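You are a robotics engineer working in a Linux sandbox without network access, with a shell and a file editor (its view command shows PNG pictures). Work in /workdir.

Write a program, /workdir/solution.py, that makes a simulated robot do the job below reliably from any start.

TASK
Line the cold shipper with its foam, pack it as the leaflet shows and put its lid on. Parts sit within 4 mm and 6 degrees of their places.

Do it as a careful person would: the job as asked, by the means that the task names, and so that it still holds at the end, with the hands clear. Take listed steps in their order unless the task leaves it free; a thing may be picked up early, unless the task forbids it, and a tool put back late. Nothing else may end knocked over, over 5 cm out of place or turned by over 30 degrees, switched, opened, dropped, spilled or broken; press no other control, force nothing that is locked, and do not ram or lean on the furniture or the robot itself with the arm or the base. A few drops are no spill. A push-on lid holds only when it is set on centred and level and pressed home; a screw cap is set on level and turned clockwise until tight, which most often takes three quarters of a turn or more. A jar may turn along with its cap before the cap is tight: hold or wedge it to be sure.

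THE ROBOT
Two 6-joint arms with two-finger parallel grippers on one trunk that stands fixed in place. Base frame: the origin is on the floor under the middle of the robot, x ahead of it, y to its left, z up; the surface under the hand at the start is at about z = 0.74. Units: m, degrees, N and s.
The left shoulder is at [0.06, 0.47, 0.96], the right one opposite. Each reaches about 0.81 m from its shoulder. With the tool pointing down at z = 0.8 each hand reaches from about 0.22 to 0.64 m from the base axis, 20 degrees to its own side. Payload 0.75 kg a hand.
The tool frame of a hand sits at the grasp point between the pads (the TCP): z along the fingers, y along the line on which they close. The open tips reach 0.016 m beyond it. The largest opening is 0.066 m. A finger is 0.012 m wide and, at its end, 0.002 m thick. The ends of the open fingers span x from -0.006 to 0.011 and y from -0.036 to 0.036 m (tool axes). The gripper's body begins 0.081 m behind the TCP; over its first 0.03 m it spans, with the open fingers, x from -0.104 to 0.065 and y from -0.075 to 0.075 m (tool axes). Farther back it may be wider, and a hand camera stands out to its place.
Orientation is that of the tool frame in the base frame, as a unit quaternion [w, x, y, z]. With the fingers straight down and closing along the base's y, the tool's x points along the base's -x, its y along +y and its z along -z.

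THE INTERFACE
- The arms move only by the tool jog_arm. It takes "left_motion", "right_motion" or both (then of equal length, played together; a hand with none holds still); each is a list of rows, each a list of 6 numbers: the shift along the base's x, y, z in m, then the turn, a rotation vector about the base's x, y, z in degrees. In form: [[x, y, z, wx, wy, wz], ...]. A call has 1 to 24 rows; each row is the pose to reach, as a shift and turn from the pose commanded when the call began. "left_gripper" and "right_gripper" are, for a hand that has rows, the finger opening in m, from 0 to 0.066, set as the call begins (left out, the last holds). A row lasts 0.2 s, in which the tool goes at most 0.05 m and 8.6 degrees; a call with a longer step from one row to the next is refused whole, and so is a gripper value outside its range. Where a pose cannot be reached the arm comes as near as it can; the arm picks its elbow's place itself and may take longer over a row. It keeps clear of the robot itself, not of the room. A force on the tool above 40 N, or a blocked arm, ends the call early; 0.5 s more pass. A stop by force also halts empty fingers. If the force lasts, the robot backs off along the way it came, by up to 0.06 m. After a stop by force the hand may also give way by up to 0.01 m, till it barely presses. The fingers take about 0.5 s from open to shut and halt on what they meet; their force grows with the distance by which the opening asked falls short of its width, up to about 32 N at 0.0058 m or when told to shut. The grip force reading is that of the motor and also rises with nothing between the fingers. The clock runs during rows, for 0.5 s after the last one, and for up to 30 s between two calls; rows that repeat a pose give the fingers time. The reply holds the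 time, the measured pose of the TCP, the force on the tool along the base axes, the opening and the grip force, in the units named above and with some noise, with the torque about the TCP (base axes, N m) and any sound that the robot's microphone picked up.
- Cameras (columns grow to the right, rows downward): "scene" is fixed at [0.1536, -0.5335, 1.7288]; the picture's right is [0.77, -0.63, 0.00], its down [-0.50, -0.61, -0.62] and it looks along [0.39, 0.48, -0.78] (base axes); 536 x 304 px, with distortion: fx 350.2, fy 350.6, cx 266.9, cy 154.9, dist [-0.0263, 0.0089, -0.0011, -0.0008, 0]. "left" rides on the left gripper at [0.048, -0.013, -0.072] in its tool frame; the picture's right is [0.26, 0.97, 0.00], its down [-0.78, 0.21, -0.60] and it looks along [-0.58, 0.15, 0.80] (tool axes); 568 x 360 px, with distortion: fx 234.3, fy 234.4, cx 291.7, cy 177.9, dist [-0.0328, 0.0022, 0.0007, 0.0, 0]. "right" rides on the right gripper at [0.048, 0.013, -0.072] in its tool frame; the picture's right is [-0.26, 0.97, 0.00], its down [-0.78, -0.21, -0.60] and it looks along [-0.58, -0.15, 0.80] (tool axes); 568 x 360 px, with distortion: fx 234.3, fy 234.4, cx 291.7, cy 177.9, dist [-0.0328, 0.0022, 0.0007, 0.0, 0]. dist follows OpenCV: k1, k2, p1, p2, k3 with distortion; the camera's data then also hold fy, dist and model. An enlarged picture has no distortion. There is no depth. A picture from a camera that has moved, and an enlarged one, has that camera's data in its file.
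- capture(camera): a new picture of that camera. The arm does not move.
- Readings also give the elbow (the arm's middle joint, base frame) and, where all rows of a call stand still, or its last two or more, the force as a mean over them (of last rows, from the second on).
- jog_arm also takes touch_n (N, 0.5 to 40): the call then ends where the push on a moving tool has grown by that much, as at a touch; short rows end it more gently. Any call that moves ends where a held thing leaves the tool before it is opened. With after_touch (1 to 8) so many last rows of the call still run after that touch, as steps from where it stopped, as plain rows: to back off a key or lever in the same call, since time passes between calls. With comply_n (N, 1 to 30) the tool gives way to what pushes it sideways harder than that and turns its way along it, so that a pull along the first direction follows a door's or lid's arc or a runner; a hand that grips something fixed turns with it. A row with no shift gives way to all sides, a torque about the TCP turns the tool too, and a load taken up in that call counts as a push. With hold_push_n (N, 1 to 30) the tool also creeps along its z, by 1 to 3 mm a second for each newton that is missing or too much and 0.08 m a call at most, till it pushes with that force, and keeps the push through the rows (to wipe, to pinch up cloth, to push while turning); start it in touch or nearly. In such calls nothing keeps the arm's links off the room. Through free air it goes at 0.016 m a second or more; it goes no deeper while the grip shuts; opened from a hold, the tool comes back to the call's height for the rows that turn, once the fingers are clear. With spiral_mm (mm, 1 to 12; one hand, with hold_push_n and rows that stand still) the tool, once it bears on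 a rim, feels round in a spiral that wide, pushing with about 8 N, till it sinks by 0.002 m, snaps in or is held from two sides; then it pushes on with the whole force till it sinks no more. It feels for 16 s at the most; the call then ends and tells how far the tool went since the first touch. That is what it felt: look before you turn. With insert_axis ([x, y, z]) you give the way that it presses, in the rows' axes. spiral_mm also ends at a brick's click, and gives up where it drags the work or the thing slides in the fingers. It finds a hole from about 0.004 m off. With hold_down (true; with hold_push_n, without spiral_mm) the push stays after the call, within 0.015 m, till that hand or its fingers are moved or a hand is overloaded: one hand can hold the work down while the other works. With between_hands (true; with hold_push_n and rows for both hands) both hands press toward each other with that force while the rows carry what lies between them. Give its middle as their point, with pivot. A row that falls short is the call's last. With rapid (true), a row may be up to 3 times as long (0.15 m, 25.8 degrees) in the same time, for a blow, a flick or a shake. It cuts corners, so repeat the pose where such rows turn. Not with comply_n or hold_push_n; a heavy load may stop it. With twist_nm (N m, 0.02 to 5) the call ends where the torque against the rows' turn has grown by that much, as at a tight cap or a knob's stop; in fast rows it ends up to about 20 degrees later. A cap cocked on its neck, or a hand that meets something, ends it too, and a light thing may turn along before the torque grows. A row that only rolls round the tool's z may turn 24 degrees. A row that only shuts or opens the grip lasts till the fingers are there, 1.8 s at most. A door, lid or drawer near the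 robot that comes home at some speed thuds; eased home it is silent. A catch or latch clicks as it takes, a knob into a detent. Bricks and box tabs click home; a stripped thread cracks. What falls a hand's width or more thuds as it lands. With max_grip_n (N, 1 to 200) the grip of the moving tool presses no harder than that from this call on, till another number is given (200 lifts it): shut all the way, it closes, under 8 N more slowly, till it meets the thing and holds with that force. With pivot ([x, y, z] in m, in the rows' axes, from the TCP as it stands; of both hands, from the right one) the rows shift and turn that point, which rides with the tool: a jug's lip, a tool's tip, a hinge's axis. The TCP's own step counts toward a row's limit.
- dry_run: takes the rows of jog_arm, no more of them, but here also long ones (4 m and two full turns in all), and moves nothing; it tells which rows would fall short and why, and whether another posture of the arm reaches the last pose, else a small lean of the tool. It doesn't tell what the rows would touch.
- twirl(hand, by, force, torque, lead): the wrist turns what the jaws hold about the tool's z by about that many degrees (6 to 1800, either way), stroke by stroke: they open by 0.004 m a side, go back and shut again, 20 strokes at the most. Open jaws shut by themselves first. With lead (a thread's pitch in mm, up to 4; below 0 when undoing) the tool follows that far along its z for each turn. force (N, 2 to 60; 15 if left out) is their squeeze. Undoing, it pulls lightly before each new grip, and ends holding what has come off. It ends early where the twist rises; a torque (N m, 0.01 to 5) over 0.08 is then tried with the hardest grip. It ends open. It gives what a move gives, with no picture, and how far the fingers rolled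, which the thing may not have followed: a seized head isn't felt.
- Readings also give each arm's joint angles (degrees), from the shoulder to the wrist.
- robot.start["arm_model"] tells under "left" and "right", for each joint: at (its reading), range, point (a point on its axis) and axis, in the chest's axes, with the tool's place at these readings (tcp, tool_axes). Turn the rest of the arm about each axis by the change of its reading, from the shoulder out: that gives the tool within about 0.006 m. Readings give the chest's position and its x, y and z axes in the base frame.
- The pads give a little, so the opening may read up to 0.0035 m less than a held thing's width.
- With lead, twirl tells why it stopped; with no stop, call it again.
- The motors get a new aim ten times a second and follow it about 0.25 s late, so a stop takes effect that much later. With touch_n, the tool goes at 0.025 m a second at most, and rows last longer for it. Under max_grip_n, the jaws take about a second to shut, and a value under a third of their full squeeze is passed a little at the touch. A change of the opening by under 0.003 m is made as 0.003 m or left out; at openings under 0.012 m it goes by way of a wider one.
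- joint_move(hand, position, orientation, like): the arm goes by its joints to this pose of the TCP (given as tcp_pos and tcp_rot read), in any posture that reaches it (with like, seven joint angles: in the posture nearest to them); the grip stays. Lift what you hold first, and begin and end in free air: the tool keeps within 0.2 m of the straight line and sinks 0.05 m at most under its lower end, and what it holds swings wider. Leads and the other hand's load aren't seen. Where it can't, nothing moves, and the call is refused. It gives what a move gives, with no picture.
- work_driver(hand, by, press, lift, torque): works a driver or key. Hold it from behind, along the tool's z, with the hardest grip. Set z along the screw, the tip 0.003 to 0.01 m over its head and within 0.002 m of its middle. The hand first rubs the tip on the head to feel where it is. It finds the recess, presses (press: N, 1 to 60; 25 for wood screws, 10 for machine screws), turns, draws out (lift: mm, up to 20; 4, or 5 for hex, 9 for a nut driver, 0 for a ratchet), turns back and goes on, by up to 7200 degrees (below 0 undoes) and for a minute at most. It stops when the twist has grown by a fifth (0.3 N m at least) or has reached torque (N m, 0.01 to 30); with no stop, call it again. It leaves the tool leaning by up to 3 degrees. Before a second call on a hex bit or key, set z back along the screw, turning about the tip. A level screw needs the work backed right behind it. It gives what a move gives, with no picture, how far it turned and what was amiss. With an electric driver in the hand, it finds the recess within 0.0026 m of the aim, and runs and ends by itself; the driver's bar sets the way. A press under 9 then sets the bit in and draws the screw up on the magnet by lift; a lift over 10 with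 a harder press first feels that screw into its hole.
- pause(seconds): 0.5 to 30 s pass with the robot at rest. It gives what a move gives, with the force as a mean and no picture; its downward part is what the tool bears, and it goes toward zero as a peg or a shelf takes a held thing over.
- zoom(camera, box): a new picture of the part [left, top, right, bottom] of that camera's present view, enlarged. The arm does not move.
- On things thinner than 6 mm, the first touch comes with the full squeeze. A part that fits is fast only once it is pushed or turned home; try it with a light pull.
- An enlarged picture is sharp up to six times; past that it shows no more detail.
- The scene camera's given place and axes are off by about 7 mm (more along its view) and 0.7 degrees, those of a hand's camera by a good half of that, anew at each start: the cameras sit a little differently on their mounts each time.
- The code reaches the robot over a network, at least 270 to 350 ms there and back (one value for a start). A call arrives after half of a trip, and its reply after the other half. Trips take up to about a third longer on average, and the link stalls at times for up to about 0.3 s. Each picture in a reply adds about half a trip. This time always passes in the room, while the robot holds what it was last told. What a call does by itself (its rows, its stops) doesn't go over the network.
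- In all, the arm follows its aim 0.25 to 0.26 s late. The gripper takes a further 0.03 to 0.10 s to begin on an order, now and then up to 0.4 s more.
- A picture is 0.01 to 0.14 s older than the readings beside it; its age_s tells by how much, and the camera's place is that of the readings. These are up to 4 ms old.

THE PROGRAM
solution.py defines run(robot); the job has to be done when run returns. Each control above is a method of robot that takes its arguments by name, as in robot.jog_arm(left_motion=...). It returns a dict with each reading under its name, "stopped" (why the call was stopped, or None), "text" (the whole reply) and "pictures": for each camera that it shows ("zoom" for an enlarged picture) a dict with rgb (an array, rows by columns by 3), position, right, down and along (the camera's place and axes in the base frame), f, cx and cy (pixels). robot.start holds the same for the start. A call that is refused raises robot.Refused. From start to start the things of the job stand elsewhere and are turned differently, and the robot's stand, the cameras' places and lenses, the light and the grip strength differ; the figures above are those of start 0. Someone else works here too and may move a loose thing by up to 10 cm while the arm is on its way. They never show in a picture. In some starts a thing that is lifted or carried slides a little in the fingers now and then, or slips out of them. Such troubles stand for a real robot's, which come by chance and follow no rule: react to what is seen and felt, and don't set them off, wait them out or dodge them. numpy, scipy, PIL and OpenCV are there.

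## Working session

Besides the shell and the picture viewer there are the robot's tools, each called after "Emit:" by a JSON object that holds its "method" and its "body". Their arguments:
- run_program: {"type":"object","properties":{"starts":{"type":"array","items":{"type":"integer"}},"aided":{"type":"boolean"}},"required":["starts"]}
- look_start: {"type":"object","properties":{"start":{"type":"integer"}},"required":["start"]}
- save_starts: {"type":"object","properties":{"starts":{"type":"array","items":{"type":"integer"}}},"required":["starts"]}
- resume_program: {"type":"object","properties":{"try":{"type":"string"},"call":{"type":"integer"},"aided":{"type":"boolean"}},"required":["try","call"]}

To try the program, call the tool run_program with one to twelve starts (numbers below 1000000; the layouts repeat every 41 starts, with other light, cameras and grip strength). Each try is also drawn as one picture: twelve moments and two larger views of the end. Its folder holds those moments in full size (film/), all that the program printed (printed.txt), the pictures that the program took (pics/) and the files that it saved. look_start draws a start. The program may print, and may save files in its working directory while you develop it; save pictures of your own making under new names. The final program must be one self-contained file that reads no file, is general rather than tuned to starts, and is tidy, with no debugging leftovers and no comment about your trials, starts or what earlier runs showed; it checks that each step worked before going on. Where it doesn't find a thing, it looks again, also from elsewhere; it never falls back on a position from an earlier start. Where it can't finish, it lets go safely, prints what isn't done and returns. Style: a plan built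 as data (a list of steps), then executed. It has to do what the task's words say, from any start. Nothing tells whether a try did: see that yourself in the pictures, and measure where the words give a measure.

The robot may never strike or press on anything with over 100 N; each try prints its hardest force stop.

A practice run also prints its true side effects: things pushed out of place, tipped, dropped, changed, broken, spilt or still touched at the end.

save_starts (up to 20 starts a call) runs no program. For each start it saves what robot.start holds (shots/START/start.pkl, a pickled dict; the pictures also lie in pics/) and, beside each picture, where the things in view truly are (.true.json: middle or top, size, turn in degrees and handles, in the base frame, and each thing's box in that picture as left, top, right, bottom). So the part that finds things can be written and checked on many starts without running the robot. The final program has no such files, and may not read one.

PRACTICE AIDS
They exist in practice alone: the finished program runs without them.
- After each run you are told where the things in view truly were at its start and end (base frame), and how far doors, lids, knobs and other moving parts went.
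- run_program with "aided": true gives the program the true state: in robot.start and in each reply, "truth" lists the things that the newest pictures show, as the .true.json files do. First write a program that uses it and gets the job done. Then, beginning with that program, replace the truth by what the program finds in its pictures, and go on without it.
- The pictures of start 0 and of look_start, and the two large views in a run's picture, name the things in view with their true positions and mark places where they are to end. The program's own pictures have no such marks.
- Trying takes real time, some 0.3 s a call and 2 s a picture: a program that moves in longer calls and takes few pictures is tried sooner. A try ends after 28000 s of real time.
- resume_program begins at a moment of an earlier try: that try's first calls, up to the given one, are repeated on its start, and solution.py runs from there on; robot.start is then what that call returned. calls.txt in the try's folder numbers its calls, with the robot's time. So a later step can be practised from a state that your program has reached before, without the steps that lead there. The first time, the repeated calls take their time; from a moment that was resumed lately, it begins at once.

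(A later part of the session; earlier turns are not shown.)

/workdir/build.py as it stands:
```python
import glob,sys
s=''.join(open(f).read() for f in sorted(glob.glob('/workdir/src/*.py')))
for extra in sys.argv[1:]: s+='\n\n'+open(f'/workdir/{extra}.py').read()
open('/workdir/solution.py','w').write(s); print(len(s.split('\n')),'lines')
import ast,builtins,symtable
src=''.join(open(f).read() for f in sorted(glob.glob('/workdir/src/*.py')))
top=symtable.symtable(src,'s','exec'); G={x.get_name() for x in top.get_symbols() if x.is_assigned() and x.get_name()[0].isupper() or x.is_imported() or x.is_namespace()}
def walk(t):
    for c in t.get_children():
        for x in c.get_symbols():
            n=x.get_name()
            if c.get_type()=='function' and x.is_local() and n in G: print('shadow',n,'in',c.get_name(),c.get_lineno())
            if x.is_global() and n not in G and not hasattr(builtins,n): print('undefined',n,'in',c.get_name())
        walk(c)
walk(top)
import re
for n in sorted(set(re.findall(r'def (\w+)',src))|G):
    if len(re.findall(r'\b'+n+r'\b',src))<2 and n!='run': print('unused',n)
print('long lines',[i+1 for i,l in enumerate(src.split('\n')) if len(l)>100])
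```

```bash
cd /workdir && cat src/k_choice.py src/d_parts.py
```

```text
# ---------------------------------------------------------------- choosing holds and spots

# `tool` is the hand's pose in the frame of the thing that it holds.
Hold = namedtuple("Hold", "hand grip tool cost key")
LEANS = np.array([0, 10, 20, 30, 40, 50, 62, 74, 90, -90]) * DEG
SLACK = {LONG: 0.055, SHORT: 0.055, PAD: 0.05}  # reach won by gripping foam at a slant
RISE = {LONG: 0.006, SHORT: 0.006, BRICK: 0.006}  # keeps slanting fingertips from going deeper
DECK = (0.18, np.inf, -0.06)  # from a shoulder, where the wrist would meet the robot's trunk
NEVER = 100.0
RELAY_COST = {PAD: 3, LONG: 40, SHORT: 40, BRICK: 3, JAR: 3, LID: 3}
SLIDE_COST = 2.5
ROOM = 26 * MM  # by how much the open fingers are wider than what they take or leave


def twins(kind):
    """The turns that leave a thing looking the same."""
    return np.array([flat(0, 0, turn, 0) for turn in kind.turns])


def posture(tool, T):
    """Stoop of an arm's shoulder, and bend, twist and roll of its wrist, at some poses."""
    arm = T[..., :3, 3] - WRIST * T[..., :3, 2]
    stoop, elbow = tool.arm.stretch(arm)
    bearing = np.arctan2(arm[..., 1], arm[..., 0])
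    level = (T[..., 0, 2] + 1j * T[..., 1, 2]) * np.exp(-1j * bearing)
    along = (T[..., 2, 2] + 1j * level.real) * np.exp(-1j * (stoop + elbow))
    roll = wrap(np.arctan2(-T[..., 0, 1], T[..., 1, 1]) - bearing)
    twist = np.arctan2(level.imag, along.imag)
    return stoop - tool.offsets[1], np.arccos(along.real), abs(twist), abs(roll)


def strain(holds, poses, lift, slack=0.0):
    """How awkward each hold (first axis) is for its arm, at and above each of some poses."""
    costs = []
    for hold in holds:
        T = inv(hold.hand.tool.parent.world()) @ poses @ hold.tool
        stoop, bend, twist, roll = posture(hold.hand.tool, T)
        wrist = T[..., :3, 3] - WRIST * T[..., :3, 2]
        length = np.linalg.norm(wrist + (0, 0, lift), axis=-1)
        beyond = ((length > REACH - 2 * MM + slack) | (stoop > 67.5 * DEG) | (twist > 80 * DEG)
                  | (abs(bend - 66 * DEG) > 52 * DEG) | (roll > 150 * DEG) | (wrist < DECK).all(-1))
        costs.append(excess(length, 0.53, 0.05) + excess(-length, -0.28, 0.04)
                     + excess(stoop, 63 * DEG, 3 * DEG) + excess(roll, 50 * DEG, 55 * DEG)
                     + excess(abs(bend - 68 * DEG), 38 * DEG, 10 * DEG)
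                     + excess(twist, 45 * DEG, 25 * DEG) + NEVER * beyond)
    return np.array(costs)


def crowding(holds, poses, obstacles, ground=TABLE):
    """How near each hold (first axis) brings the hand to obstacles, given as (kind, pose)."""
    fingers, body = hand_points(0)
    margin, costs = np.repeat([0, 4 * MM], [len(fingers), len(body)]), []
    for hold in holds:
        apart = np.sign(fingers) * (0, min(hold.grip.width + ROOM, OPEN) / 2, 0)
        points = apply(poses @ hold.tool, np.r_[fingers + apart, body])
        gap = points[..., 2] - ground
        for kind, T in obstacles:
            local = apply(inv(T), points)
            near = np.all(np.abs(local - kind.middle) < kind.size / 2 + 0.013, -1)
            for solid in kind.solids if near.any() else ():
                gap[near] = np.minimum(gap[near], solid.gap(local[near]))
        gap = np.min(gap - margin, -1)
        costs.append(excess(-gap, -9 * MM, 4 * MM) + NEVER * (gap < -1 * MM))
    return np.array(costs)


def cheapest(holds, costs, count):
    order = np.argsort(costs)[:count]
    return [holds[k] for k in order], costs[order]


class Chooser:
    """Weighs holds, and spots on the bench, by how easy they make the steps that are left."""

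    def __init__(self, world):
        self.world, self.uses, self.visited = world, Counter(), [np.zeros(3)]

    def holds(self, thing, grips, hands):
        """All ways to hold a thing, and their costs, which grow each time that one is tried."""
        holds = []
        for hand, spot in product(hands, grips):
            for heading, lean in product(spot.headings, LEANS):
                key = thing, hand, id(spot), heading, lean
                point = spot.point + (0, 0, RISE.get(thing.kind, 0) * abs(np.sin(lean)))
                tool = tool_pose(point, heading, lean, spot.slant) @ pose(-PINCH)
                cost = spot.cost + (lean / (30 * DEG)) ** 2 + 0.3 * self.uses[key] ** 2
                holds.append(Hold(hand, spot, tool, cost, key))
        return holds, np.array([hold.cost for hold in holds])

    def obstacles(self, without):
        return [(TRUNK, np.eye(4))] + [(thing.kind, thing.world()) for thing in self.world.things
                                       if thing.solids and thing not in without]

    def taking(self, thing, grips=None, ignored=()):
        """Holds on a thing where it is, each turned to its best side, and their costs."""
        if hand := self.world.holder(thing):
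            return [hand.hold], np.zeros(1)
        free = [hand for hand in self.world.hands if not hand.load]
        holds, cost = self.holds(thing, grips or thing.kind.grips, free)
        turns = np.eye(4)[None] if thing is self.world.shipper else twins(thing.kind)
        poses, slack = thing.world() @ turns, SLACK.get(thing.kind, 0)
        cost = (strain(holds, poses, 0.015, slack) + cost[:, None]
                + crowding(holds, poses, self.obstacles([thing, *ignored])))
        turned = zip(holds, turns[cost.argmin(1)])
        return [hold._replace(tool=turn @ hold.tool) for hold, turn in turned], cost.min(1)

    @staticmethod
    def placing(step, holds, shippers, slack=0.0):
        """Costs by hold, pose of the shipper and twin, of putting a step's part in."""
        seats = step.seat @ twins(step.kind)
        packed = [(SHIPPER, np.eye(4))] + [(s.kind, s.seat) for s in PLAN[:PLAN.index(step)]]
        return (strain(holds, shippers[:, None] @ seats, step.gates[0, 2] + 0.01, slack)
                + crowding(holds, seats, packed, ground=0)[:, None])

    def ways(self, step, thing, shippers):
        """Costs, by pose of the shipper, of a step done in one go and done by way of the bench.

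        A part can change hands only in the middle of the bench, so that has to be free for it."""
        holds, taking = self.taking(thing)
        later, relay = self.holds(thing, thing.kind.grips, self.world.hands)
        relay += taking.min() + RELAY_COST[thing.kind] * (1 + self.uses[thing]) ** 2
        change = np.outer([hold.hand is not holds[taking.argmin()].hand for hold in later],
                          excess(-abs(shippers[:, 1, 3]), -0.08, 0.025))
        return (np.min(self.placing(step, holds, shippers).min(2) + taking[:, None], 0),
                np.min(self.placing(step, later, shippers).min(2) + relay[:, None] + change, 0))

    def direct(self, step, thing):
        """The best hold to carry a part to its seat with."""
        holds, taking = self.taking(thing)
        placing = self.placing(step, holds, self.world.shipper.world()[None])
        return holds[np.argmin(taking + placing.min((1, 2)))]

    def seat(self, step, hold):
        """The seat of a step, turned the way that suits a hold best."""
        cost = self.placing(step, [hold], self.world.shipper.world()[None], slack=6 * MM)[0, 0]
        if cost.min() >= NEVER:
            raise Trouble("the shipper is out of reach")
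        return step.seat @ twins(step.kind)[cost.argmin()]

    def margins(self, thing, poses):
        """How far a thing at some poses is from the bench's edge, the things and all else."""
        ends = grid(np.linspace(-0.5, 0.5, 9), np.linspace(-0.5, 0.5, 6), range(1 + thing.lies()))
        points = apply(poses, ends * thing.kind.size)
        return [m.min(-1) for m in self.world.bench.margins(points, self.world.standing(thing))]

    def free_spots(self, thing):
        """Poses on the bench that have room for a thing, and their costs."""
        spots = np.array([flat(*spot) for spot in grid(
            np.arange(0.26, 0.62, 0.015), np.arange(-0.35, 0.5, 0.015),
            np.arange(0, 2 * np.pi / len(thing.kind.turns) - DEG, 30 * DEG))])
        edge, things, clutter = self.margins(thing, spots)
        cost = (excess(-edge, -0.07, 0.03) + excess(-things, -0.06, 0.025)
                + np.minimum(excess(-clutter, -0.04, 0.01), 30)
                + np.linalg.norm((spots - thing.world())[:, :2, 3], axis=1) / 0.3
                + excess(np.sum(cdist(spots[:, :3, 3], self.visited) < 0.04, 1), 1, 0.5))
        free = (edge > -0.15 * thing.kind.size[1]) & (things > 0.015)
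        return spots[free], cost[free]

    def relay(self, step, thing):
        """A hold and a free spot from where the part can then go in at one go.

        A part that lies on its side or is already held may also go to a spot that is less good."""
        detour = 15 if thing.lies() or self.world.holder(thing) else NEVER
        spots, cost = self.free_spots(thing)
        spots = spots[:, None] @ twins(thing.kind)
        later, onward = self.holds(thing, thing.kind.grips, self.world.hands)
        onward += self.placing(step, later, self.world.shipper.world()[None]).min((1, 2))
        holds, taking = cheapest(*self.taking(thing), 30)
        later, onward = cheapest(later, onward, 60)
        down = strain(holds, spots, 0.015, slack=-8 * MM) + taking[:, None, None] + cost[:, None]
        up = strain(later, spots, 0.015, slack=-8 * MM) + onward[:, None, None]
        few = np.argsort(down.min((0, 2)) + np.minimum(up.min((0, 2)), detour))[:160:4]
        down = down[:, few] + crowding(holds, spots[few], self.obstacles([thing]))
        up = up[:, few] + crowding(later, spots[few], self.obstacles([thing]))
        cost = down + np.minimum(up.min((0, 2)), detour)[:, None]
        best, spot, twin = np.unravel_index(cost.argmin(), cost.shape)
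        self.uses[thing] += 1
        if cost.min() >= NEVER:
            raise Trouble(f"there is no spot to set the {thing.name} down on")
        self.visited.append(spots[few[spot], twin, :3, 3])
        return holds[best], spots[few[spot], twin]

    def slide(self, thing, effort):
        """A hold and a spot to slide a thing to, or None if that does not pay.

        `effort` tells what the further work costs with the thing at each of some poses."""
        holds, taking = self.taking(thing, thing.kind.tugs)
        if taking.min() >= NEVER:
            return None
        here, steps = thing.world(), np.arange(-15, 16) * 0.015
        moves = grid(steps, steps, [0], [0], [0], np.arange(-6, 7) * 15 * DEG)
        least = np.minimum(np.ravel(self.margins(thing, here)) - 2 * MM, (-0.02, 0.012, 0.012))
        for share in 1, 0.25, 0.5, 0.75, 1:
            spots = np.array([moved(here, share * move) for move in moves])
            margins = np.array(self.margins(thing, spots))
            free = np.all(margins.T >= least, 1)
            moves, spots, (edge, things, clutter) = moves[free], spots[free], margins[:, free]
        *then, now = effort(np.r_[spots, [here]])
        cost = (SLIDE_COST + np.linalg.norm(moves * np.repeat([10, 1.2], 3), axis=1)
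                + excess(-edge, -0.01, 0.015) + excess(-np.minimum(things, clutter), -0.04, 0.015))
        cost = strain(holds, spots, 0.015) + taking[:, None] + cost
        few = np.argsort(cost.min(0) + then)[:12]
        cost = cost[:, few] + crowding(holds, spots[few], self.obstacles(thing.family()))
        total = np.where(cost < NEVER, cost + np.array(then)[few], np.inf)
        best, spot = np.unravel_index(total.argmin(), total.shape)
        return (thing, holds[best], spots[few[spot]]) if total.min() < now else None

    def shipper_slide(self, remaining):
        """A slide of the shipper that eases the remaining steps or frees the way to a part."""
        shipper, part = self.world.shipper, remaining[0][1]
        if part.parent is shipper:
            return None
        holds, taking = cheapest(*self.taking(part, ignored=shipper.family()), 3)
        bulk = [(member.kind, inv(shipper.world()) @ member.world()) for member in shipper.family()]

        def effort(spots):
            hindrance = crowding(holds, np.linalg.inv(spots) @ part.world(), bulk, ground=0)
            return np.min(hindrance.T + taking, 1) + sum(
                np.minimum(*self.ways(step, thing, spots)) for step, thing in remaining)

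        return self.slide(shipper, effort)

    def part_slide(self, thing):
        """A slide that brings a part on the bench to where it is easily picked up or stood up."""
        holds, cost = self.holds(thing, thing.kind.grips, self.world.hands)
        turns, obstacles = twins(thing.kind), self.obstacles([thing])
        holds = [hold._replace(tool=turn @ hold.tool) for hold, turn in product(holds, turns)]
        low = crowding(holds, np.array([thing.world(), flat(0, 0, 0)]), []).sum(1)
        holds, cost = cheapest(holds, np.repeat(cost, len(turns)) + low, 64)

        def effort(spots):
            total = strain(holds, spots, 0.015, slack=-0.01) + cost[:, None]
            best, total = total.argmin(0), total.min(0)
            for k in set(best):
                total[best == k] += crowding([holds[k]], spots[best == k], obstacles)[0]
            return total

        return self.slide(thing, effort)


# ---------------------------------------------------------------- the things of the job

# Where the fingers pinch, the headings that the hand may have there, the thickness between the
# fingers, whether the faces are flat, how much less this hold is liked than the best one, and
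# how far the fingers slant against the faces.
Grip = namedtuple("Grip", "point headings width plane cost slant")
ALONG = np.array([0, 180]) * DEG
ACROSS = np.array([90, 270]) * DEG
AROUND = np.arange(0, 360, 15) * DEG


def grip(point, headings, width, plane=True, cost=0.0, slant=0):
    return Grip(np.array(point) * MM, headings, width * MM, plane, cost, slant * DEG)


class Kind:
    """Shape of a thing, with `grips` to carry it by and `tugs` to slide it over the bench by.

    Its x runs along it and its origin is in the middle of its foot."""

    def __init__(self, name, solids, grips=(), tugs=(), turns=ALONG, soft_axis=None, weight=0.1):
        self.name, self.solids, self.grips, self.tugs = name, solids, grips, tugs or grips
        self.turns, self.soft_axis, self.weight = turns, soft_axis, weight
        self.points = np.concatenate([solid.points for solid in solids])
        self.size = _, width, height = np.ptp(self.points, axis=0)
        self.middle = self.points.min(0) + self.size / 2
        on_side = pose((0, height / 2, width / 2), rot((90 * DEG, 0, 0)))
        self.rests = [np.eye(4), on_side] if width < height else [np.eye(4)]


def panel(name, length):
    rings = (length - 6, 12, 0), (length, 18, 5), (length, 18, 90), (length - 4, 14, 96)
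    return Kind(name, [Solid(FOAM, block(*rings))], [grip((0, 0, 84), ALONG, 18)], soft_axis=1)


LONG = panel("long foam panel", 229)
SHORT = panel("short foam panel", 99)
RACK_SLOTS = [(kind, pose((x * MM, y * MM, 0))) for kind, x, y in (
    (LONG, 0, 0), (LONG, 0, 55), (SHORT, 64, -55), (SHORT, -64, -55))]
RACK = Kind("rack", [
    Solid(CARD, block((252, 150.5, 0), (252, 150.5, 15.5)), [
        apply(slot, block(*((kind.size[0] / MM + 2, 20, z) for z in (0, 15.5))))
        for kind, slot in RACK_SLOTS])], turns=[0])
SHIPPER = Kind("cold shipper", [
    Solid(CARD, block((237, 145, 0), (237, 145, 82)), [block((231, 139, 4), (231, 139, 82))])],
    tugs=[spot for side in (-1, 1) for spot in (
        grip((side * 117, 0, 60), ACROSS, 3, cost=0.5),
        *(grip((x, side * 71, 60), ALONG, 3, cost=abs(x) / 50) for x in (-75, 0, 75)),
        *(grip((x, side * 61.5, 68), ALONG, 22, cost=3) for x in (-36, 36)))])
PAD = Kind("foam floor pad", [
    Solid(FOAM, block((223, 131, 0), (229, 137, 5), (229, 137, 12))),
    Solid(TRAY, block((192.5, 100.5, 12), (192.5, 100.5, 21)),
          [drum((56, 12), (56, 21), at=(side * 36, 0)) for side in (-1, 1)]
          + [block((24, 86, 12), (24, 86, 21), at=(side * 80, 0)) for side in (-1, 1)]),
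    Solid(FOAM, block((11.5, 71.5, 21), (11.5, 71.5, 86), (7.5, 67.5, 88)))],
    [grip((0, 0, 64), ACROSS, 12)], soft_axis=0)
BRICK = Kind("ice brick", [
    Solid(ICE, block((79, 17, 0), (84, 22, 4), (84, 22, 68), (73, 16.5, 74.5), corner=4)),
    Solid(FOAM, drum((17.2, 74.5), (17.2, 89), sides=16))],
    [grip((0, 0, 56), ALONG, 22), grip((0, 0, 84.5), AROUND, 17, False, 1.0)], weight=1.5)
JAR = Kind("pesto jar", [
    Solid(PESTO, drum((48, 0), (54, 4), (54, 69))), Solid(CAP, drum((54, 69), (54, 81.2)))],
    [grip((0, 0, 68), [0], 54, False)],
    [grip((0, 0, 56), [0], 54, False), grip((0, 0, 24), [0], 54, False, slant=180)],
    turns=AROUND, weight=2.0)
LID = Kind("shipper lid", [
    Solid(CARD, block((239, 147, 0), (239, 147, 32))),
    Solid(FOAM, block((99, 15.6, 45.6), (99, 15.6, 54.5), (96, 12.6, 56))),
    *(Solid(FOAM, block((8.6, 14, 32), (8.6, 14, 45.6), at=(side * 44.6, 0))) for side in (-1, 1))],
    [grip((0, 0, 46), ALONG, 16)],
    [grip((0, 0, 49 + abs(slant) / 8), ALONG, 17, cost=abs(slant) / 10, slant=slant)
     for slant in range(-40, 41, 8)], weight=0.6)

TRUNK = Kind("robot's trunk", [
    Solid(ROBOT, block((360, 1200, 0), (360, 1200, 834))),
    *(Solid(ROBOT, drum((286, 780), (286, 834), (226, 950), at=(60, side * 470), sides=12))
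      for side in (-1, 1))])

# The hand, in the tool frame: where it pinches, its body, its camera and a finger's sections.
PINCH = np.array([2, 0, 8]) * MM
GRIPPER = [Solid(ROBOT, block((70, 170, -150), (70, 170, -85)), exact=False),
           Solid(ROBOT, block((70, 60, -130), (70, 60, -80), at=(-70, 0)), exact=False),
           Solid(ROBOT, block((40, 70, -120), (40, 70, -64), at=(50, 0)), exact=False)]
FINGER_TIP = (16, 0.8, 10.8, 1.6), (-20, -5.2, 19.9, 11.6)
FINGER_ROOT = (-20, -3, 20, 14), (-33, -4, 31, 24), (-50, -6, 31, 27), (-80, -9, 22, 30)


def finger(side):
    return [Solid(ROBOT, MM * np.array([(x, side * y, z) for z, *xs, thick in sections
                                        for x in xs for y in (0.4, thick)]), exact=exact)
            for sections, exact in ((FINGER_TIP, True), (FINGER_ROOT, False))]
```

```bash
cd /workdir && cp solution.py old/dev_b.py && python3 build.py && cp solution.py old/final_b.py && python3 build.py dev drop
```

```text
2048 lines
long lines []
2157 lines
long lines []
```

Emit:
{"method": "run_program", "body": {"starts": [24,27,22], "aided": true}}

```text
start 24: the program ran to its end; ended at 630 s after 359 calls; force stops 0; side effects: none; picture: runs/041_start24/film.png
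truly, at the start (base frame, m): cold shipper middle [0.492, 0.079, 0.781], turned 9.0 degrees; foam floor pad middle [0.363, 0.325, 0.784], turned -92.0 degrees; long foam panel middle [0.59, 0.33, 0.788], turned -90.0 degrees; short foam panel middle [0.48, 0.394, 0.788], turned -90.0 degrees; ice brick middle [0.379, -0.113, 0.784], turned -81.0 degrees; frozen pesto jar middle [0.37, -0.327, 0.781], turned 106.0 degrees; long foam panel middle [0.535, 0.33, 0.788], turned -90.0 degrees; short foam panel middle [0.48, 0.266, 0.788], turned -90.0 degrees; ice brick middle [0.306, -0.174, 0.784], turned -78.0 degrees; frozen pesto jar middle [0.282, -0.457, 0.781], turned 81.0 degrees; shipper lid middle [0.591, -0.289, 0.768], turned -67.0 degrees; cold shipper leaflet middle [0.792, 0.131, 0.873], turned -87.0 degrees
truly, at the end (base frame, m): cold shipper middle [0.356, 0.016, 0.781], turned -6.0 degrees; foam floor pad middle [0.356, 0.016, 0.788], turned 175.0 degrees; long foam panel middle [0.351, -0.044, 0.804], turned -5.0 degrees; short foam panel middle [0.251, 0.025, 0.804], turned -95.0 degrees; ice brick middle [0.392, -0.153, 0.751], turned 20.0 degrees; frozen pesto jar middle [0.37, -0.327, 0.781], turned 106.0 degrees; long foam panel middle [0.362, 0.077, 0.804], turned -6.0 degrees; short foam panel middle [0.461, 0.005, 0.804], turned -95.0 degrees; ice brick middle [0.305, -0.156, 0.795], turned -70.0 degrees; frozen pesto jar middle [0.282, -0.457, 0.781], turned 81.0 degrees; shipper lid middle [0.591, -0.289, 0.768], turned -67.0 degrees; frozen sausage stromboli middle [0.475, -0.508, 0.756], turned -87.0 degrees
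truly, parts that move: brown pizza box lid flap turns from 90 (shut) to 0 (open) degrees: 0 at the start, 0 to 0 on the way, 0 at the end; brown pizza box left lid wing turns from 90 (shut) to 0 (open) degrees: 0 at the start, 0 to 0 on the way, 0 at the end; brown pizza box lid turns from 90 (shut) to 0 (open) degrees: -0 at the start, -0 to -0 on the way, -0 at the end; brown pizza box left back ear turns from 90 (shut) to 0 (open) degrees: 0 at the start, 0 to 0 on the way, 0 at the end; brown pizza box back wall turns from 90 (shut) to 0 (open) degrees: -0 at the start, -0 to -0 on the way, -0 at the end; brown pizza box right lid wing turns from 90 (shut) to 0 (open) degrees: 0 at the start, 0 to 0 on the way, 0 at the end
trouble: stopped in row 5 (right hand): the held thing left the tool; the commanded pose is now the measured one
INJECT ice brick
trouble: the left hand was held back
  File "solution.py", line 1822, in look   File "solution.py", line 1461, in pictures   File "solution.py", line 1454, in in_view   File "solution.py", line 917, in sketch AttributeError: 'Tool' object has no attribute 'middle' 
calls 359 pics 177 clock 630 real 673 cpu 108

start 27: the program ran to its end; ended at 572 s after 309 calls; force stops 0; side effects: none; picture: runs/041_start27/film.png
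truly, at the start (base frame, m): cold shipper middle [0.438, 0.153, 0.781], turned 52.0 degrees; foam floor pad middle [0.405, 0.442, 0.784], turned -89.0 degrees; long foam panel middle [0.64, 0.43, 0.788], turned -90.0 degrees; short foam panel middle [0.53, 0.494, 0.788], turned -90.0 degrees; ice brick middle [0.426, -0.058, 0.784], turned -96.0 degrees; frozen pesto jar middle [0.398, -0.33, 0.781], turned -134.0 degrees; long foam panel middle [0.585, 0.43, 0.788], turned -90.0 degrees; short foam panel middle [0.53, 0.366, 0.788], turned -90.0 degrees; ice brick middle [0.396, -0.112, 0.784], turned -89.0 degrees; frozen pesto jar middle [0.463, -0.198, 0.781], turned -179.0 degrees; shipper lid middle [0.59, -0.16, 0.768], turned -90.0 degrees
truly, at the end (base frame, m): cold shipper middle [0.367, 0.258, 0.781], turned 82.0 degrees; foam floor pad middle [0.368, 0.257, 0.788], turned -98.0 degrees; long foam panel middle [0.427, 0.249, 0.804], turned -98.0 degrees; short foam panel middle [0.352, 0.153, 0.804], turned 172.0 degrees; ice brick middle [0.446, -0.055, 0.751], turned 61.0 degrees; frozen pesto jar middle [0.398, -0.33, 0.781], turned -134.0 degrees; long foam panel middle [0.307, 0.266, 0.804], turned -98.0 degrees; short foam panel middle [0.381, 0.363, 0.804], turned -8.0 degrees; ice brick middle [0.387, -0.175, 0.751], turned 77.0 degrees; frozen pesto jar middle [0.463, -0.198, 0.781], turned -179.0 degrees; shipper lid middle [0.59, -0.16, 0.768], turned -90.0 degrees
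truly, parts that move: brown pizza box lid flap turns from 90 (shut) to 0 (open) degrees: 0 at the start, 0 to 0 on the way, 0 at the end; brown pizza box left lid wing turns from 90 (shut) to 0 (open) degrees: 0 at the start, 0 to 0 on the way, 0 at the end; brown pizza box lid turns from 90 (shut) to 0 (open) degrees: -0 at the start, -0 to -0 on the way, -0 at the end; brown pizza box left back ear turns from 90 (shut) to 0 (open) degrees: 0 at the start, 0 to 0 on the way, 0 at the end; brown pizza box left side turns from 90 (shut) to 0 (open) degrees: 0 at the start, 0 to 0 on the way, 0 at the end; brown pizza box back wall turns from 90 (shut) to 0 (open) degrees: -0 at the start, -0 to -0 on the way, -0 at the end
INJECT ice brick
trouble: injected drop
trouble: the ice brick is not where it was
trouble: no hand can bring the ice brick to its seat
trouble: no hand can bring the ice brick to its seat
trouble: no hand can bring the ice brick to its seat
trouble: no hand can bring the ice brick to its seat
trouble: no hand can bring the ice brick to its seat
done: lay the floor pad in (1.1 mm and 0.2 degrees off)
done: stand the first long panel in (0.5 mm and 0.4 degrees off)
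done: stand the second long panel in (1.0 mm and 0.1 degrees off)
done: stand the first short panel in (1.8 mm and 0.5 degrees off)
done: stand the second short panel in (0.3 mm and 0.2 degrees off)
NOT done: put the first ice brick in its slot
NOT done: put the second ice brick in its slot
NOT done: put the first jar in its pocket
NOT done: put the second jar in its pocket
NOT done: put the lid on
calls 309 pics 158 clock 572 real 647 cpu 137

start 22: the program ran to its end; ended at 900 s after 591 calls; force stops 0; side effects: none; picture: runs/041_start22/film.png
truly, at the start (base frame, m): cold shipper middle [0.445, 0.029, 0.781], turned 180.0 degrees; foam floor pad middle [0.339, 0.234, 0.784], turned -92.0 degrees; long foam panel middle [0.59, 0.33, 0.788], turned -90.0 degrees; short foam panel middle [0.48, 0.394, 0.788], turned -90.0 degrees; ice brick middle [0.363, -0.163, 0.784], turned -98.0 degrees; frozen pesto jar middle [0.373, -0.32, 0.781], turned -88.0 degrees; long foam panel middle [0.535, 0.33, 0.788], turned -90.0 degrees; short foam panel middle [0.48, 0.266, 0.788], turned -90.0 degrees; ice brick middle [0.351, -0.217, 0.784], turned -86.0 degrees; frozen pesto jar middle [0.334, -0.464, 0.781], turned 87.0 degrees; shipper lid middle [0.538, -0.247, 0.768], turned -114.0 degrees
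truly, at the end (base frame, m): cold shipper middle [0.354, -0.012, 0.781], turned -180.0 degrees; long foam panel middle [0.354, 0.047, 0.804], turned 0.0 degrees; shipper lid middle [0.354, -0.015, 0.852], turned -180.0 degrees; frozen sausage stromboli middle [0.475, -0.508, 0.756], turned -87.0 degrees; brown pizza box lid flap middle [0.43, -0.592, 0.741], turned to 0.0 degrees (shut 90.0, open 0.0)
truly, parts that move: brown pizza box lid flap turns from 90 (shut) to 0 (open) degrees: 0 at the start, 0 to 0 on the way, 0 at the end; brown pizza box left lid wing turns from 90 (shut) to 0 (open) degrees: 0 at the start, 0 to 0 on the way, 0 at the end; brown pizza box lid turns from 90 (shut) to 0 (open) degrees: -0 at the start, -0 to -0 on the way, -0 at the end; brown pizza box left back ear turns from 90 (shut) to 0 (open) degrees: 0 at the start, 0 to 0 on the way, 0 at the end; brown pizza box back wall turns from 90 (shut) to 0 (open) degrees: -0 at the start, -0 to -0 on the way, -0 at the end; brown pizza box right lid wing turns from 90 (shut) to 0 (open) degrees: 0 at the start, 0 to 0 on the way, 0 at the end
INJECT pesto jar
trouble: injected drop
done: lay the floor pad in (0.7 mm and 0.2 degrees off)
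done: stand the first long panel in (1.1 mm and 0.2 degrees off)
done: stand the second long panel in (0.2 mm and 0.5 degrees off)
done: stand the first short panel in (0.9 mm and 0.6 degrees off)
done: stand the second short panel in (0.9 mm and 0.8 degrees off)
done: put the first ice brick in its slot (0.7 mm and 0.4 degrees off)
done: put the second ice brick in its slot (0.4 mm and 0.4 degrees off)
done: put the first jar in its pocket (0.7 mm and 0.4 degrees off)
done: put the second jar in its pocket (0.8 mm and 0.7 degrees off)
done: put the lid on (2.6 mm and 0.0 degrees off)
calls 591 pics 302 clock 900 real 1038 cpu 120
```

```bash
cd /workdir && sed -n 905,925p solution.py; grep -n -E "PRINT|GRASP|search|TEXT" runs/041_start24/log.txt | tail -30 | cut -c1-200; echo; grep -n -E "PRINT|GRASP|search|TEXT" runs/041_start27/log.txt | tail -40 | cut -c1-200
```

```text
    def accept(self):
        gain = np.eye(len(self.information)) - np.linalg.inv(self.information)
        self.belief.trial = self.trial
        self.belief.commit(self.belief.cov - self.basis @ gain @ self.basis.T)



# ---------------------------------------------------------------- searching by colour

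def sketch(thing, eye, among=None, count=28):
    """Points on a thing and just beside it, their materials, and weights of opposite signs."""
    to = thing.middle() - eye
    steps = np.linspace(-1.1, 1.1, count) * thing.radius()
    rays = to + grid(steps, steps) @ np.linalg.svd(to[None])[2][1:]
    depth, material, _, owner = thing.belief.cast(eye, rays, among)
    inside = np.isin(owner, [member.number for member in thing.family()])
    away, nearest = ndimage.distance_transform_edt(~inside.reshape(count, count), None, True, True)
    nearest = np.ravel_multi_index(nearest, (count, count), "clip").ravel()
    beside = (owner == 0) & (away.ravel() < 2.1)
    points, material = eye + depth[nearest, None] * rays, material[nearest]
4:[7 14] search cold shipper 3 (0.494 0.087) 9
8:[8 14] search rack 3 (0.536 0.340) -90
12:[9 14] search foam floor pad 3 (0.364 0.335) -92
15:[10 14] search shipper lid 3 (0.591 -0.278) -66
18:[11 14] search ice brick 3 (0.380 -0.104) 9
21:[12 14] search ice brick 3 (0.307 -0.166) 12
24:[13 14] search pesto jar 3 (0.285 -0.450) -6
27:[14 14] search pesto jar 3 (0.373 -0.320) -11
43:[18 40] GRASP cold shipper left (0.484 0.149 0.808) head 9 lean 0 w3
62:[37 73] GRASP foam floor pad left (0.366 0.324 0.812) head -2 lean 0 w12
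105:[75 130] GRASP long foam panel left (0.536 0.328 0.832) head -90 lean 0 w18
159:[112 186] GRASP long foam panel left (0.591 0.330 0.833) head -90 lean 10 w18
213:[157 252] GRASP cold shipper left (0.255 0.101 0.808) head -96 lean 0 w3
235:[177 289] GRASP short foam panel left (0.481 0.268 0.835) head -90 lean 30 w18
288:[218 347] GRASP short foam panel left (0.481 0.394 0.833) head -90 lean 10 w18
343:[261 414] GRASP cold shipper left (0.399 0.069 0.816) head 10 lean 0 w22
365:[281 452] GRASP ice brick right (0.382 -0.116 0.835) head 114 lean 20 w17
381:[295 479] TEXT jog_arm ['stopped in row 5 (right hand): the held thing left the tool; the commanded pose is now the measured one']
382:[296 480] PRINT trouble: stopped in row 5 (right hand): the held thing left the tool; the commanded pose is now the measured one
406:[314 506] search ice brick 155 (0.393 -0.183) -171
453:[332 565] GRASP ice brick left (0.306 -0.172 0.836) head -77 lean 40 w17
472:[350 604] PRINT INJECT ice brick
475:[355 613] PRINT trouble: the left hand was held back
476:[357 616] GRASP ice brick right (0.311 -0.185 0.938) head 103 lean 36 w17
479:[359 630] PRINT   File "solution.py", line 1822, in look   File "solution.py", line 1461, in pictures   File "solution.py", line 1454, in in_view   File "solution.py", line 917, in sketch Attribut
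480:[359 630] PRINT calls 359 pics 177 clock 630 real 673 cpu 108

4:[7 14] search cold shipper 3 (0.442 0.156) 52
8:[8 14] search rack 3 (0.588 0.433) -90
12:[9 14] search foam floor pad 3 (0.409 0.444) -88
15:[10 14] search shipper lid 3 (0.594 -0.157) -90
20:[11 14] search ice brick 3 (0.400 -0.108) 1
23:[12 14] search ice brick 3 (0.429 -0.056) -6
26:[13 14] search pesto jar 3 (0.402 -0.328) -9
29:[14 14] search pesto jar 3 (0.468 -0.197) -5
44:[18 41] GRASP foam floor pad left (0.403 0.445 0.812) head 1 lean 0 w12
87:[59 98] GRASP long foam panel left (0.579 0.431 0.832) head -90 lean 0 w18
140:[97 153] GRASP long foam panel left (0.634 0.432 0.832) head -90 lean 0 w18
192:[139 210] GRASP short foam panel left (0.525 0.366 0.832) head -90 lean 0 w18
247:[182 270] GRASP short foam panel left (0.524 0.500 0.832) head 90 lean 0 w18
301:[226 339] GRASP ice brick left (0.426 -0.056 0.835) head -96 lean 20 w17
319:[241 366] PRINT INJECT ice brick
323:[246 378] PRINT trouble: injected drop
343:[260 400] search ice brick 129 (0.399 -0.128) -12
358:[264 427] GRASP ice brick left (0.399 -0.108 0.835) head -88 lean 30 w17
363:[270 440] search ice brick 139 none
364:[271 440] search ice brick 140 none
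368:[273 440] search ice brick 141 none
371:[273 440] PRINT trouble: the ice brick is not where it was
389:[284 467] search ice brick 143 (0.426 -0.091) 152
404:[288 493] GRASP cold shipper left (0.368 0.162 0.816) head -127 lean 0 w22
429:[307 533] PRINT trouble: no hand can bring the ice brick to its seat
430:[307 533] PRINT trouble: no hand can bring the ice brick to its seat
431:[307 533] PRINT trouble: no hand can bring the ice brick to its seat
432:[307 533] PRINT trouble: no hand can bring the ice brick to its seat
433:[307 533] PRINT trouble: no hand can bring the ice brick to its seat
436:[309 572] PRINT done: lay the floor pad in (1.1 mm and 0.2 degrees off)
437:[309 572] PRINT done: stand the first long panel in (0.5 mm and 0.4 degrees off)
438:[309 572] PRINT done: stand the second long panel in (1.0 mm and 0.1 degrees off)
439:[309 572] PRINT done: stand the first short panel in (1.8 mm and 0.5 degrees off)
440:[309 572] PRINT done: stand the second short panel in (0.3 mm and 0.2 degrees off)
441:[309 572] PRINT NOT done: put the first ice brick in its slot
442:[309 572] PRINT NOT done: put the second ice brick in its slot
443:[309 572] PRINT NOT done: put the first jar in its pocket
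444:[309 572] PRINT NOT done: put the second jar in its pocket
445:[309 572] PRINT NOT done: put the lid on
446:[309 572] PRINT calls 309 pics 158 clock 572 real 647 cpu 137
```

View /workdir/runs/041_start27/film.png

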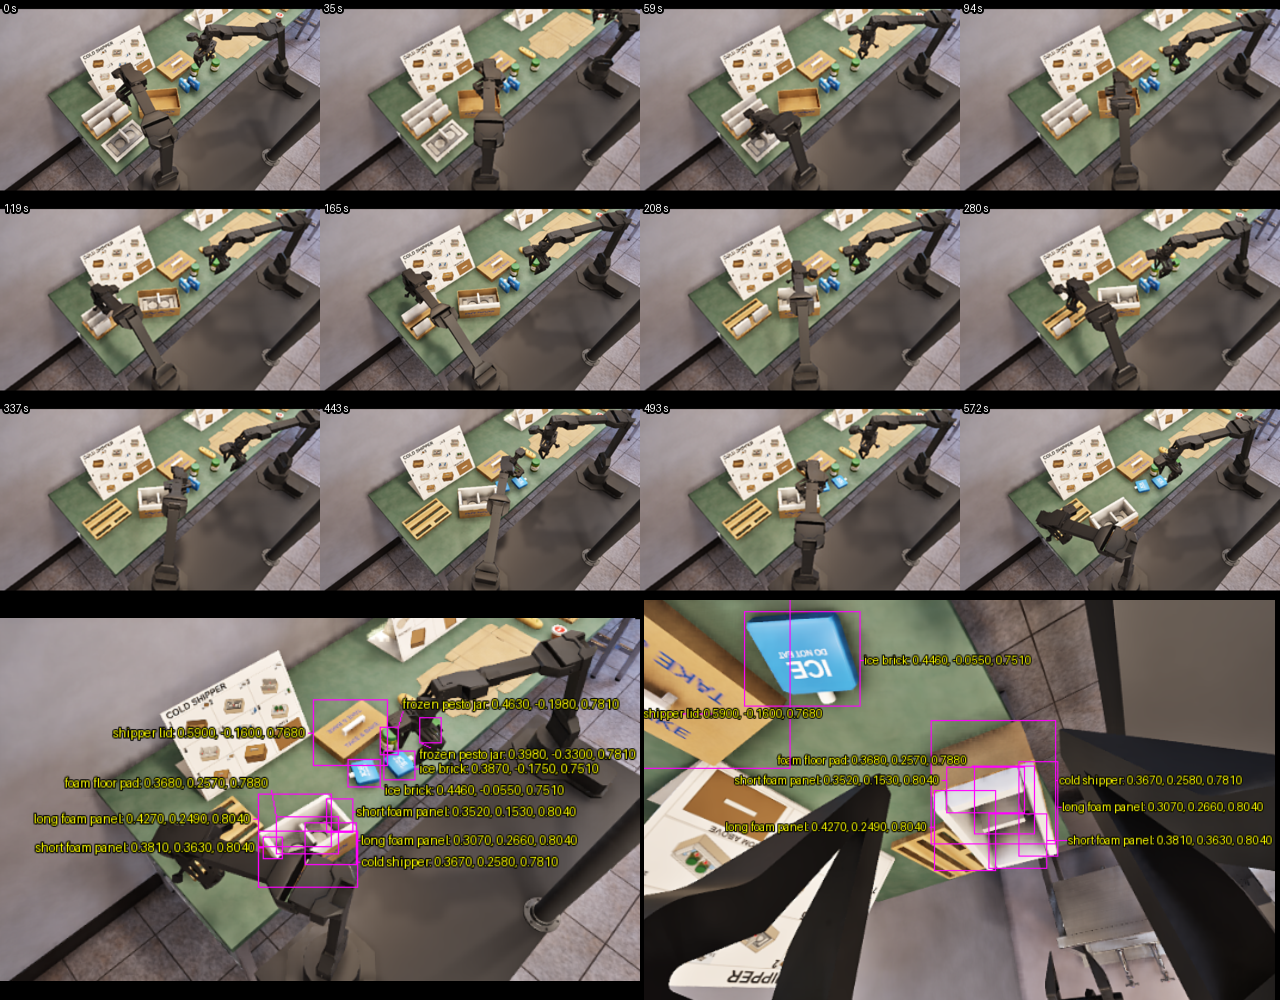

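```bash
cd /workdir && cat at.sh; cat t_plan.py; cat t_lie.py; cat lib.py | head -60; cat src/f_belief.py | sed -n 60,230p
```

```text
#!/bin/bash
# at.sh RUN START PATTERN BEFORE AFTER [exclude] [nth]
n=$(grep -E "$3" /workdir/runs/$1_start$2/log.txt | sed -n "${7:-1}p" | sed -E 's/^\[([0-9]+).*/\1/')
/workdir/lg.sh $1 $2 $((n-$4)) $((n+$5)) "${6:-ZZZZ}" | sed -E 's/ tilt 0.0\/0//' | cut -c1-135
from lib import *
from multiprocessing import Pool
class R: Refused=KeyError
def build(s):
    r=R(); r.start=pickle.load(open(f'shots/{s}/start.pkl','rb')); j=Job(r); w=j.world; T=truth(s)
    free=list(w.things)
    for t in T:
        k=KIND.get(t['name'])
        if k and k not in (LONG,SHORT):
            th=next(x for x in free if x.kind is k); free.remove(th); th.put(flat(*t['centre'][:2],(t['yaw']+90*(k is BRICK))*DEG),on_bench(1,1)); th.show()
    far=max(t['centre'] for t in T if t['name']=='long foam panel'); w.rack.put(flat(far[0]-.055,far[1],-np.pi/2),on_bench(1,1)); w.rack.show()
    c=w.bench.cells; top=(c[:,0]>far[0]-0.34)&(c[:,1]<far[1]+0.15); lf=[t for t in T if t['name']=='cold shipper leaflet']
    cl=(np.abs(c[:,0]-lf[0]['centre'][0])<.1)&(np.abs(c[:,1]-lf[0]['centre'][1])<.22) if lf else top&False
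    w.bench.bare.flat[:]=top&~cl; w.bench.covered.flat[:]=cl
    return j
def P(T): return '(%.2f %.2f %d)'%(*T[:2,3],yaw_of(T)/DEG)
def H(h): return h.hand.name[0].upper()+'%d'%round(np.arccos(-h.tool[2,2])/DEG)
def TL(h,th):
    T=th.world()@h.tool; a=np.linalg.norm(between(T,h.hand.within_reach(T)))/DEG; return '~%d'%a if a>1 else ''
def job(s):
    j=build(s); w=j.world; c=j.chooser; t0=time.time(); o=f'{s}: '+P(w.shipper.world())
    if not all(t.solids for t in w.things): return o+' missing'
    try:
        
        for step in PLAN:
            th=j.remaining()[0][1]; d,r=np.ravel(c.ways(step,th,w.shipper.world()[None])); o+=' |'
            while (sl:=c.shipper_slide(j.remaining()) or min(d,r)>=NEVER and c.part_slide(th)):
                sl[0].local=sl[2]; o+='SL'+H(sl[1])+'s%d'%(sl[1].grip.slant/DEG)*bool(sl[1].grip.slant)+P(sl[2]); th=j.remaining()[0][1]; d,r=np.ravel(c.ways(step,th,w.shipper.world()[None]))
            if r<d:
                h,sp=c.relay(step,th); o+=H(h)+TL(h,th)+'>e%d '%(1000*c.margins(th,sp[None])[0][0]); th.local=sp; d,r=np.ravel(c.ways(step,th,w.shipper.world()[None]))
            h=c.direct(step,th); o+=H(h)+TL(h,th)+' %.0f'%d+'!'*int(r<d); th.put(c.seat(step,h),spread(1,1),w.shipper); j.done[step]=th
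    except Trouble as e: o+=str(e)
    return o+' %.0fs'%(time.time()-t0)
if __name__=='__main__':
  for o in Pool(2).map(job,[int(a) for a in sys.argv[1:]] or range(30),1): print(o)
from t_plan import *
def ikok(h,T):
    return all(h.hand.tool.solve(h.hand.within_reach(raised(T@h.tool,z))) is not None for z in (0,0.07))
def job(a):
    s,seed,kn=a; rng=np.random.default_rng(seed)
    j=build(s); w=j.world; c=j.chooser; t0=time.time()
    if not all(t.solids for t in w.things): return 'missing'
    sl=c.shipper_slide(j.remaining())
    if sl: sl[0].local=sl[2]
    n=kn+rng.integers(2)
    for step in PLAN[:n]:
        th=j.remaining()[0][1]; th.put(step.seat,spread(1,1),w.shipper); j.done[step]=th
    step,th=j.remaining()[0]; p=th.world()[:2,3].copy()
    for _ in range(100):
        th.local=flat(*(p+rng.normal(0,0.04,2)),rng.uniform(-np.pi,np.pi))@th.kind.rests[1]
        e,t,cl=np.ravel(c.margins(th,th.world()))
        if e>-0.03 and t>0: break
    cap=lambda T:'(%.2f %.2f cap%d)'%(*apply(T,th.kind.middle)[:2],np.arctan2(T[1,2],T[0,2])/DEG)
    o=f'{s}/{seed} {th.name[:3]} '+cap(th.world())+' gap%.0f '%(t/MM); lying=th
    def slide(thing,hold,spot):
        nonlocal o; o+='SL'+thing.name[:2]+H(hold)+(cap(spot) if thing.lies() else P(spot))+'IK!'*(not(ikok(hold,thing.world()) and ikok(hold,spot)))+' '; thing.local=spot
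    def relay(step,thing):
        nonlocal o; h,sp=c.relay(step,thing); o+=H(h)+'>'+P(sp)+'IK!'*(not(ikok(h,thing.world()) and ikok(h,sp)))+' '; thing.local=sp
    def lift(thing,hold): j.cur=thing,hold
    def insert(hand,step):
        nonlocal o; thing,h=j.cur; o+='in '; thing.put(c.seat(step,h),spread(1,1),w.shipper); j.done[step]=thing
    j.slide,j.relay,j.lift,j.insert=slide,relay,lift,insert
    try:
        for _ in range(8):
            if lying.parent: break
            j.advance()
    except Trouble as e: o+='FAIL '+str(e)+' lies%d'%j.remaining()[0][1].lies()+' take %.0f tug %.0f'%(c.taking(lying)[1].min(),c.taking(lying,lying.kind.tugs)[1].min())+str([(t.name[:2],P(t.world())) for t in w.standing()])
    return o+' %.0fs'%(time.time()-t0)
if __name__=='__main__':
  kn=int(sys.argv[1])
  for o in Pool(2).imap(job,[(s%30,s,kn) for s in ([int(a) for a in sys.argv[2:]] or range(30))],1): print(o,flush=True)
import os; os.environ['OPENBLAS_NUM_THREADS']='1'
import pickle,time,sys,glob
for f in sorted(glob.glob('/workdir/src/*.py')): exec(compile(open(f).read(),os.path.basename(f),'exec'))
from mont import mont
from layouts import truth
np.set_printoptions(suppress=True,linewidth=200)
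KIND={'cold shipper':SHIPPER,'foam floor pad':PAD,'long foam panel':LONG,'short foam panel':SHORT,'ice brick':BRICK,'frozen pesto jar':JAR,'shipper lid':LID}
        root[:6] = adjoint(about) @ root[:6]
        self.belief.cov[self.slot, self.slot] += root @ root.T

    def forget(self, keep):
        self.belief.cov[self.slot] *= np.reshape(keep, (-1, 1))
        self.belief.cov[:, self.slot] *= keep

    def put(self, local, doubt, parent=None, about=np.eye(4)):
        self.local, self.parent, self.squash = local, parent, 0.0
        self.forget(0)
        self.blur(doubt, about)


class Thing(Frame):
    """A thing of the job. It has no solids for as long as its whereabouts are unknown."""

    def __init__(self, belief, name, kind):
        super().__init__(belief, name, np.eye(4), spread(0, 0), soft_axis=kind.soft_axis or 0)
        self.kind, self.lost = kind, False

    def family(self):
        """This thing and all that sits in it."""
        return [self] + [member for frame in self.belief.frames if frame.parent is self
                         for member in frame.family()]

    def show(self, known=True):
        for member in self.family():
            member.solids = member.kind.solids if known else []

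    def lose(self):
        self.put(self.world(), spread(0, 0))
        self.show(False)
        self.lost = True

    def turn_round(self):
        """Believe it to face the other way; the doubt about its pose turns along."""
        self.local = self.local @ flat(0, 0, np.pi, 0)
        self.forget(np.array([-1, -1, 1, -1, -1, 1, 1]))

    def points(self):
        return np.concatenate([apply(m.world(), m.kind.points) for m in self.family()])

    def middle(self):
        points = self.points()
        return (points.min(0) + points.max(0)) / 2

    def lies(self):
        return self.world()[2, 2] < 0.7

    def level(self):
        """A level pose at the middle of this thing, in its own frame."""
        return inv(self.world()) @ pose(self.middle())

    def radius(self):
        return np.linalg.norm(self.points() - self.middle(), axis=1).max()


class Tool(Frame):
    """The true pose of a hand: the arm stands a little askew and its joints are offset."""

    WOBBLE = spread(0.9, 0.3)

    def __init__(self, belief, arm):
        stand = Frame(belief, arm.hand + " stand", pose(arm.shoulder), spread(3, (0.9, 0.6, 0)))
        super().__init__(belief, arm.hand + " hand", np.eye(4), self.WOBBLE, stand, GRIPPER)
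        self.arm, self.q, self.offsets = arm, arm.q, np.zeros(6)
        self.offset_slot = belief.extend(np.array([1.2, 1.5, 1.5, 2.5, 2.5, 2.5]) * DEG)
        self.posture = self.links = None

    def chain(self):
        q = self.q + self.offsets + self.belief.trial[self.offset_slot]
        if not np.array_equal(q, self.posture):
            self.posture, self.links = q, self.arm.chain(q)
        return self.links

    def stand(self):
        return self.parent.world() @ pose(-self.arm.shoulder)

    def base(self):
        return self.stand() @ self.chain()[0]

    def base_twists(self):
        _, points, axes = self.chain()
        G = self.parent.twists()
        G[:, self.offset_slot] = adjoint(self.stand()) @ np.c_[np.cross(points, axes), axes].T
        return G

    def balls(self, q=None):
        """Centres of balls that together stand for the arm, as it is or at other readings."""
        T, points, _ = self.chain() if q is None else self.arm.chain(q + self.offsets)
        knots = np.array([points[1] - (0, 0, 0.1), *points[[1, 2, 4]], apply(T, (0, 0, -0.13))])
        return np.linspace(knots[:-1], knots[1:], 7).reshape(-1, 3)

    def sweep(self, q):
        """Points that the arm and its hand pass on the way to other readings."""
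        return np.concatenate([np.r_[self.balls(via), [self.at(via)[:3, 3]]]
                               for via in np.linspace(self.q, q, 4)])

    def absorb(self, trial):
        super().absorb(trial)
        self.offsets += trial[self.offset_slot]

    def follow(self):
        """Take over the arm's new reading; what was learnt locally fades with the way."""
        keep = np.exp(-np.linalg.norm(self.arm.q - self.q) / (60 * DEG))
        self.q = self.arm.q
        self.local = moved(np.eye(4), keep * between(np.eye(4), self.local))
        self.forget(keep)
        self.blur(self.WOBBLE * np.sqrt(1 - keep ** 2))

    def at(self, q):
        return self.stand() @ self.arm.fk(q + self.offsets) @ self.local

    def solve(self, T, near=None):
        """The joint readings at which the hand is truly at T, or None."""
        near = None if near is None else near + self.offsets
        true = self.arm.ik(inv(self.stand()) @ T @ inv(self.local), near)
        if true is None or not self.arm.allows(true - self.offsets):
            return None
        return true - self.offsets


class Belief:
    """A Kalman filter over the poses of things, hands and cameras."""

    def __init__(self):
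        self.frames, self.cov, self.trial = [], np.zeros((0, 0)), np.zeros(0)

    def extend(self, doubt):
        old = len(self.trial)
        self.cov = np.pad(self.cov, (0, len(doubt)))
        self.cov[old:, old:] = np.diag(np.square(doubt))
        self.trial = np.zeros(len(self.cov))
        return slice(old, len(self.cov))

    def commit(self, cov):
        for frame in self.frames:
            frame.absorb(self.trial)
        self.cov, self.trial = cov, np.zeros(len(cov))

    def cast(self, eye, rays, frames=None):
        """Distance, material, surface normal and owner of what each ray meets first.

        The owner is a frame's number counted from 1, 0 for the room and -1 for a rough shape."""
        depth = np.where(rays[:, 2] < -1e-6, (TABLE - eye[2]) / np.minimum(rays[:, 2], -1e-6), 99)
        material = np.where(depth < 99, BENCH, UNKNOWN)
        normal, owner = np.tile([0.0, 0, 1], (len(rays), 1)), np.zeros(len(rays), int)
        length = np.linalg.norm(rays, axis=1)
        for frame in self.frames if frames is None else frames:
            if not frame.solids:
                continue
            back = np.linalg.inv(frame.shape())
            local_eye, local_rays = apply(back, eye), rays @ back[:3, :3].T
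            directions = unit(local_rays)
            for solid in frame.solids:
                to = solid.centre - local_eye
                near = np.flatnonzero(to @ to - (directions @ to) ** 2 < solid.radius ** 2)
                if len(near):
                    t, facing = solid.hit(local_eye, local_rays[near])
                    first = t < depth[near]
                    met = near[first]
                    depth[met], owner[met] = t[first], frame.number if solid.exact else -1
                    material[met], normal[met] = solid.material, unit(facing[first] @ back[:3, :3])
            if isinstance(frame, Tool):
                to = frame.balls() - eye
                along = rays @ to.T / length[:, None]
                through = (np.sum(to * to, 1) - along ** 2 < ARM_RADIUS ** 2) & (along > ARM_RADIUS)
                t = np.where(through, along, np.inf).min(1) / length
                met = t < depth
                depth[met], material[met], owner[met] = t[met], ROBOT, -1
        return depth, material, normal, owner
```

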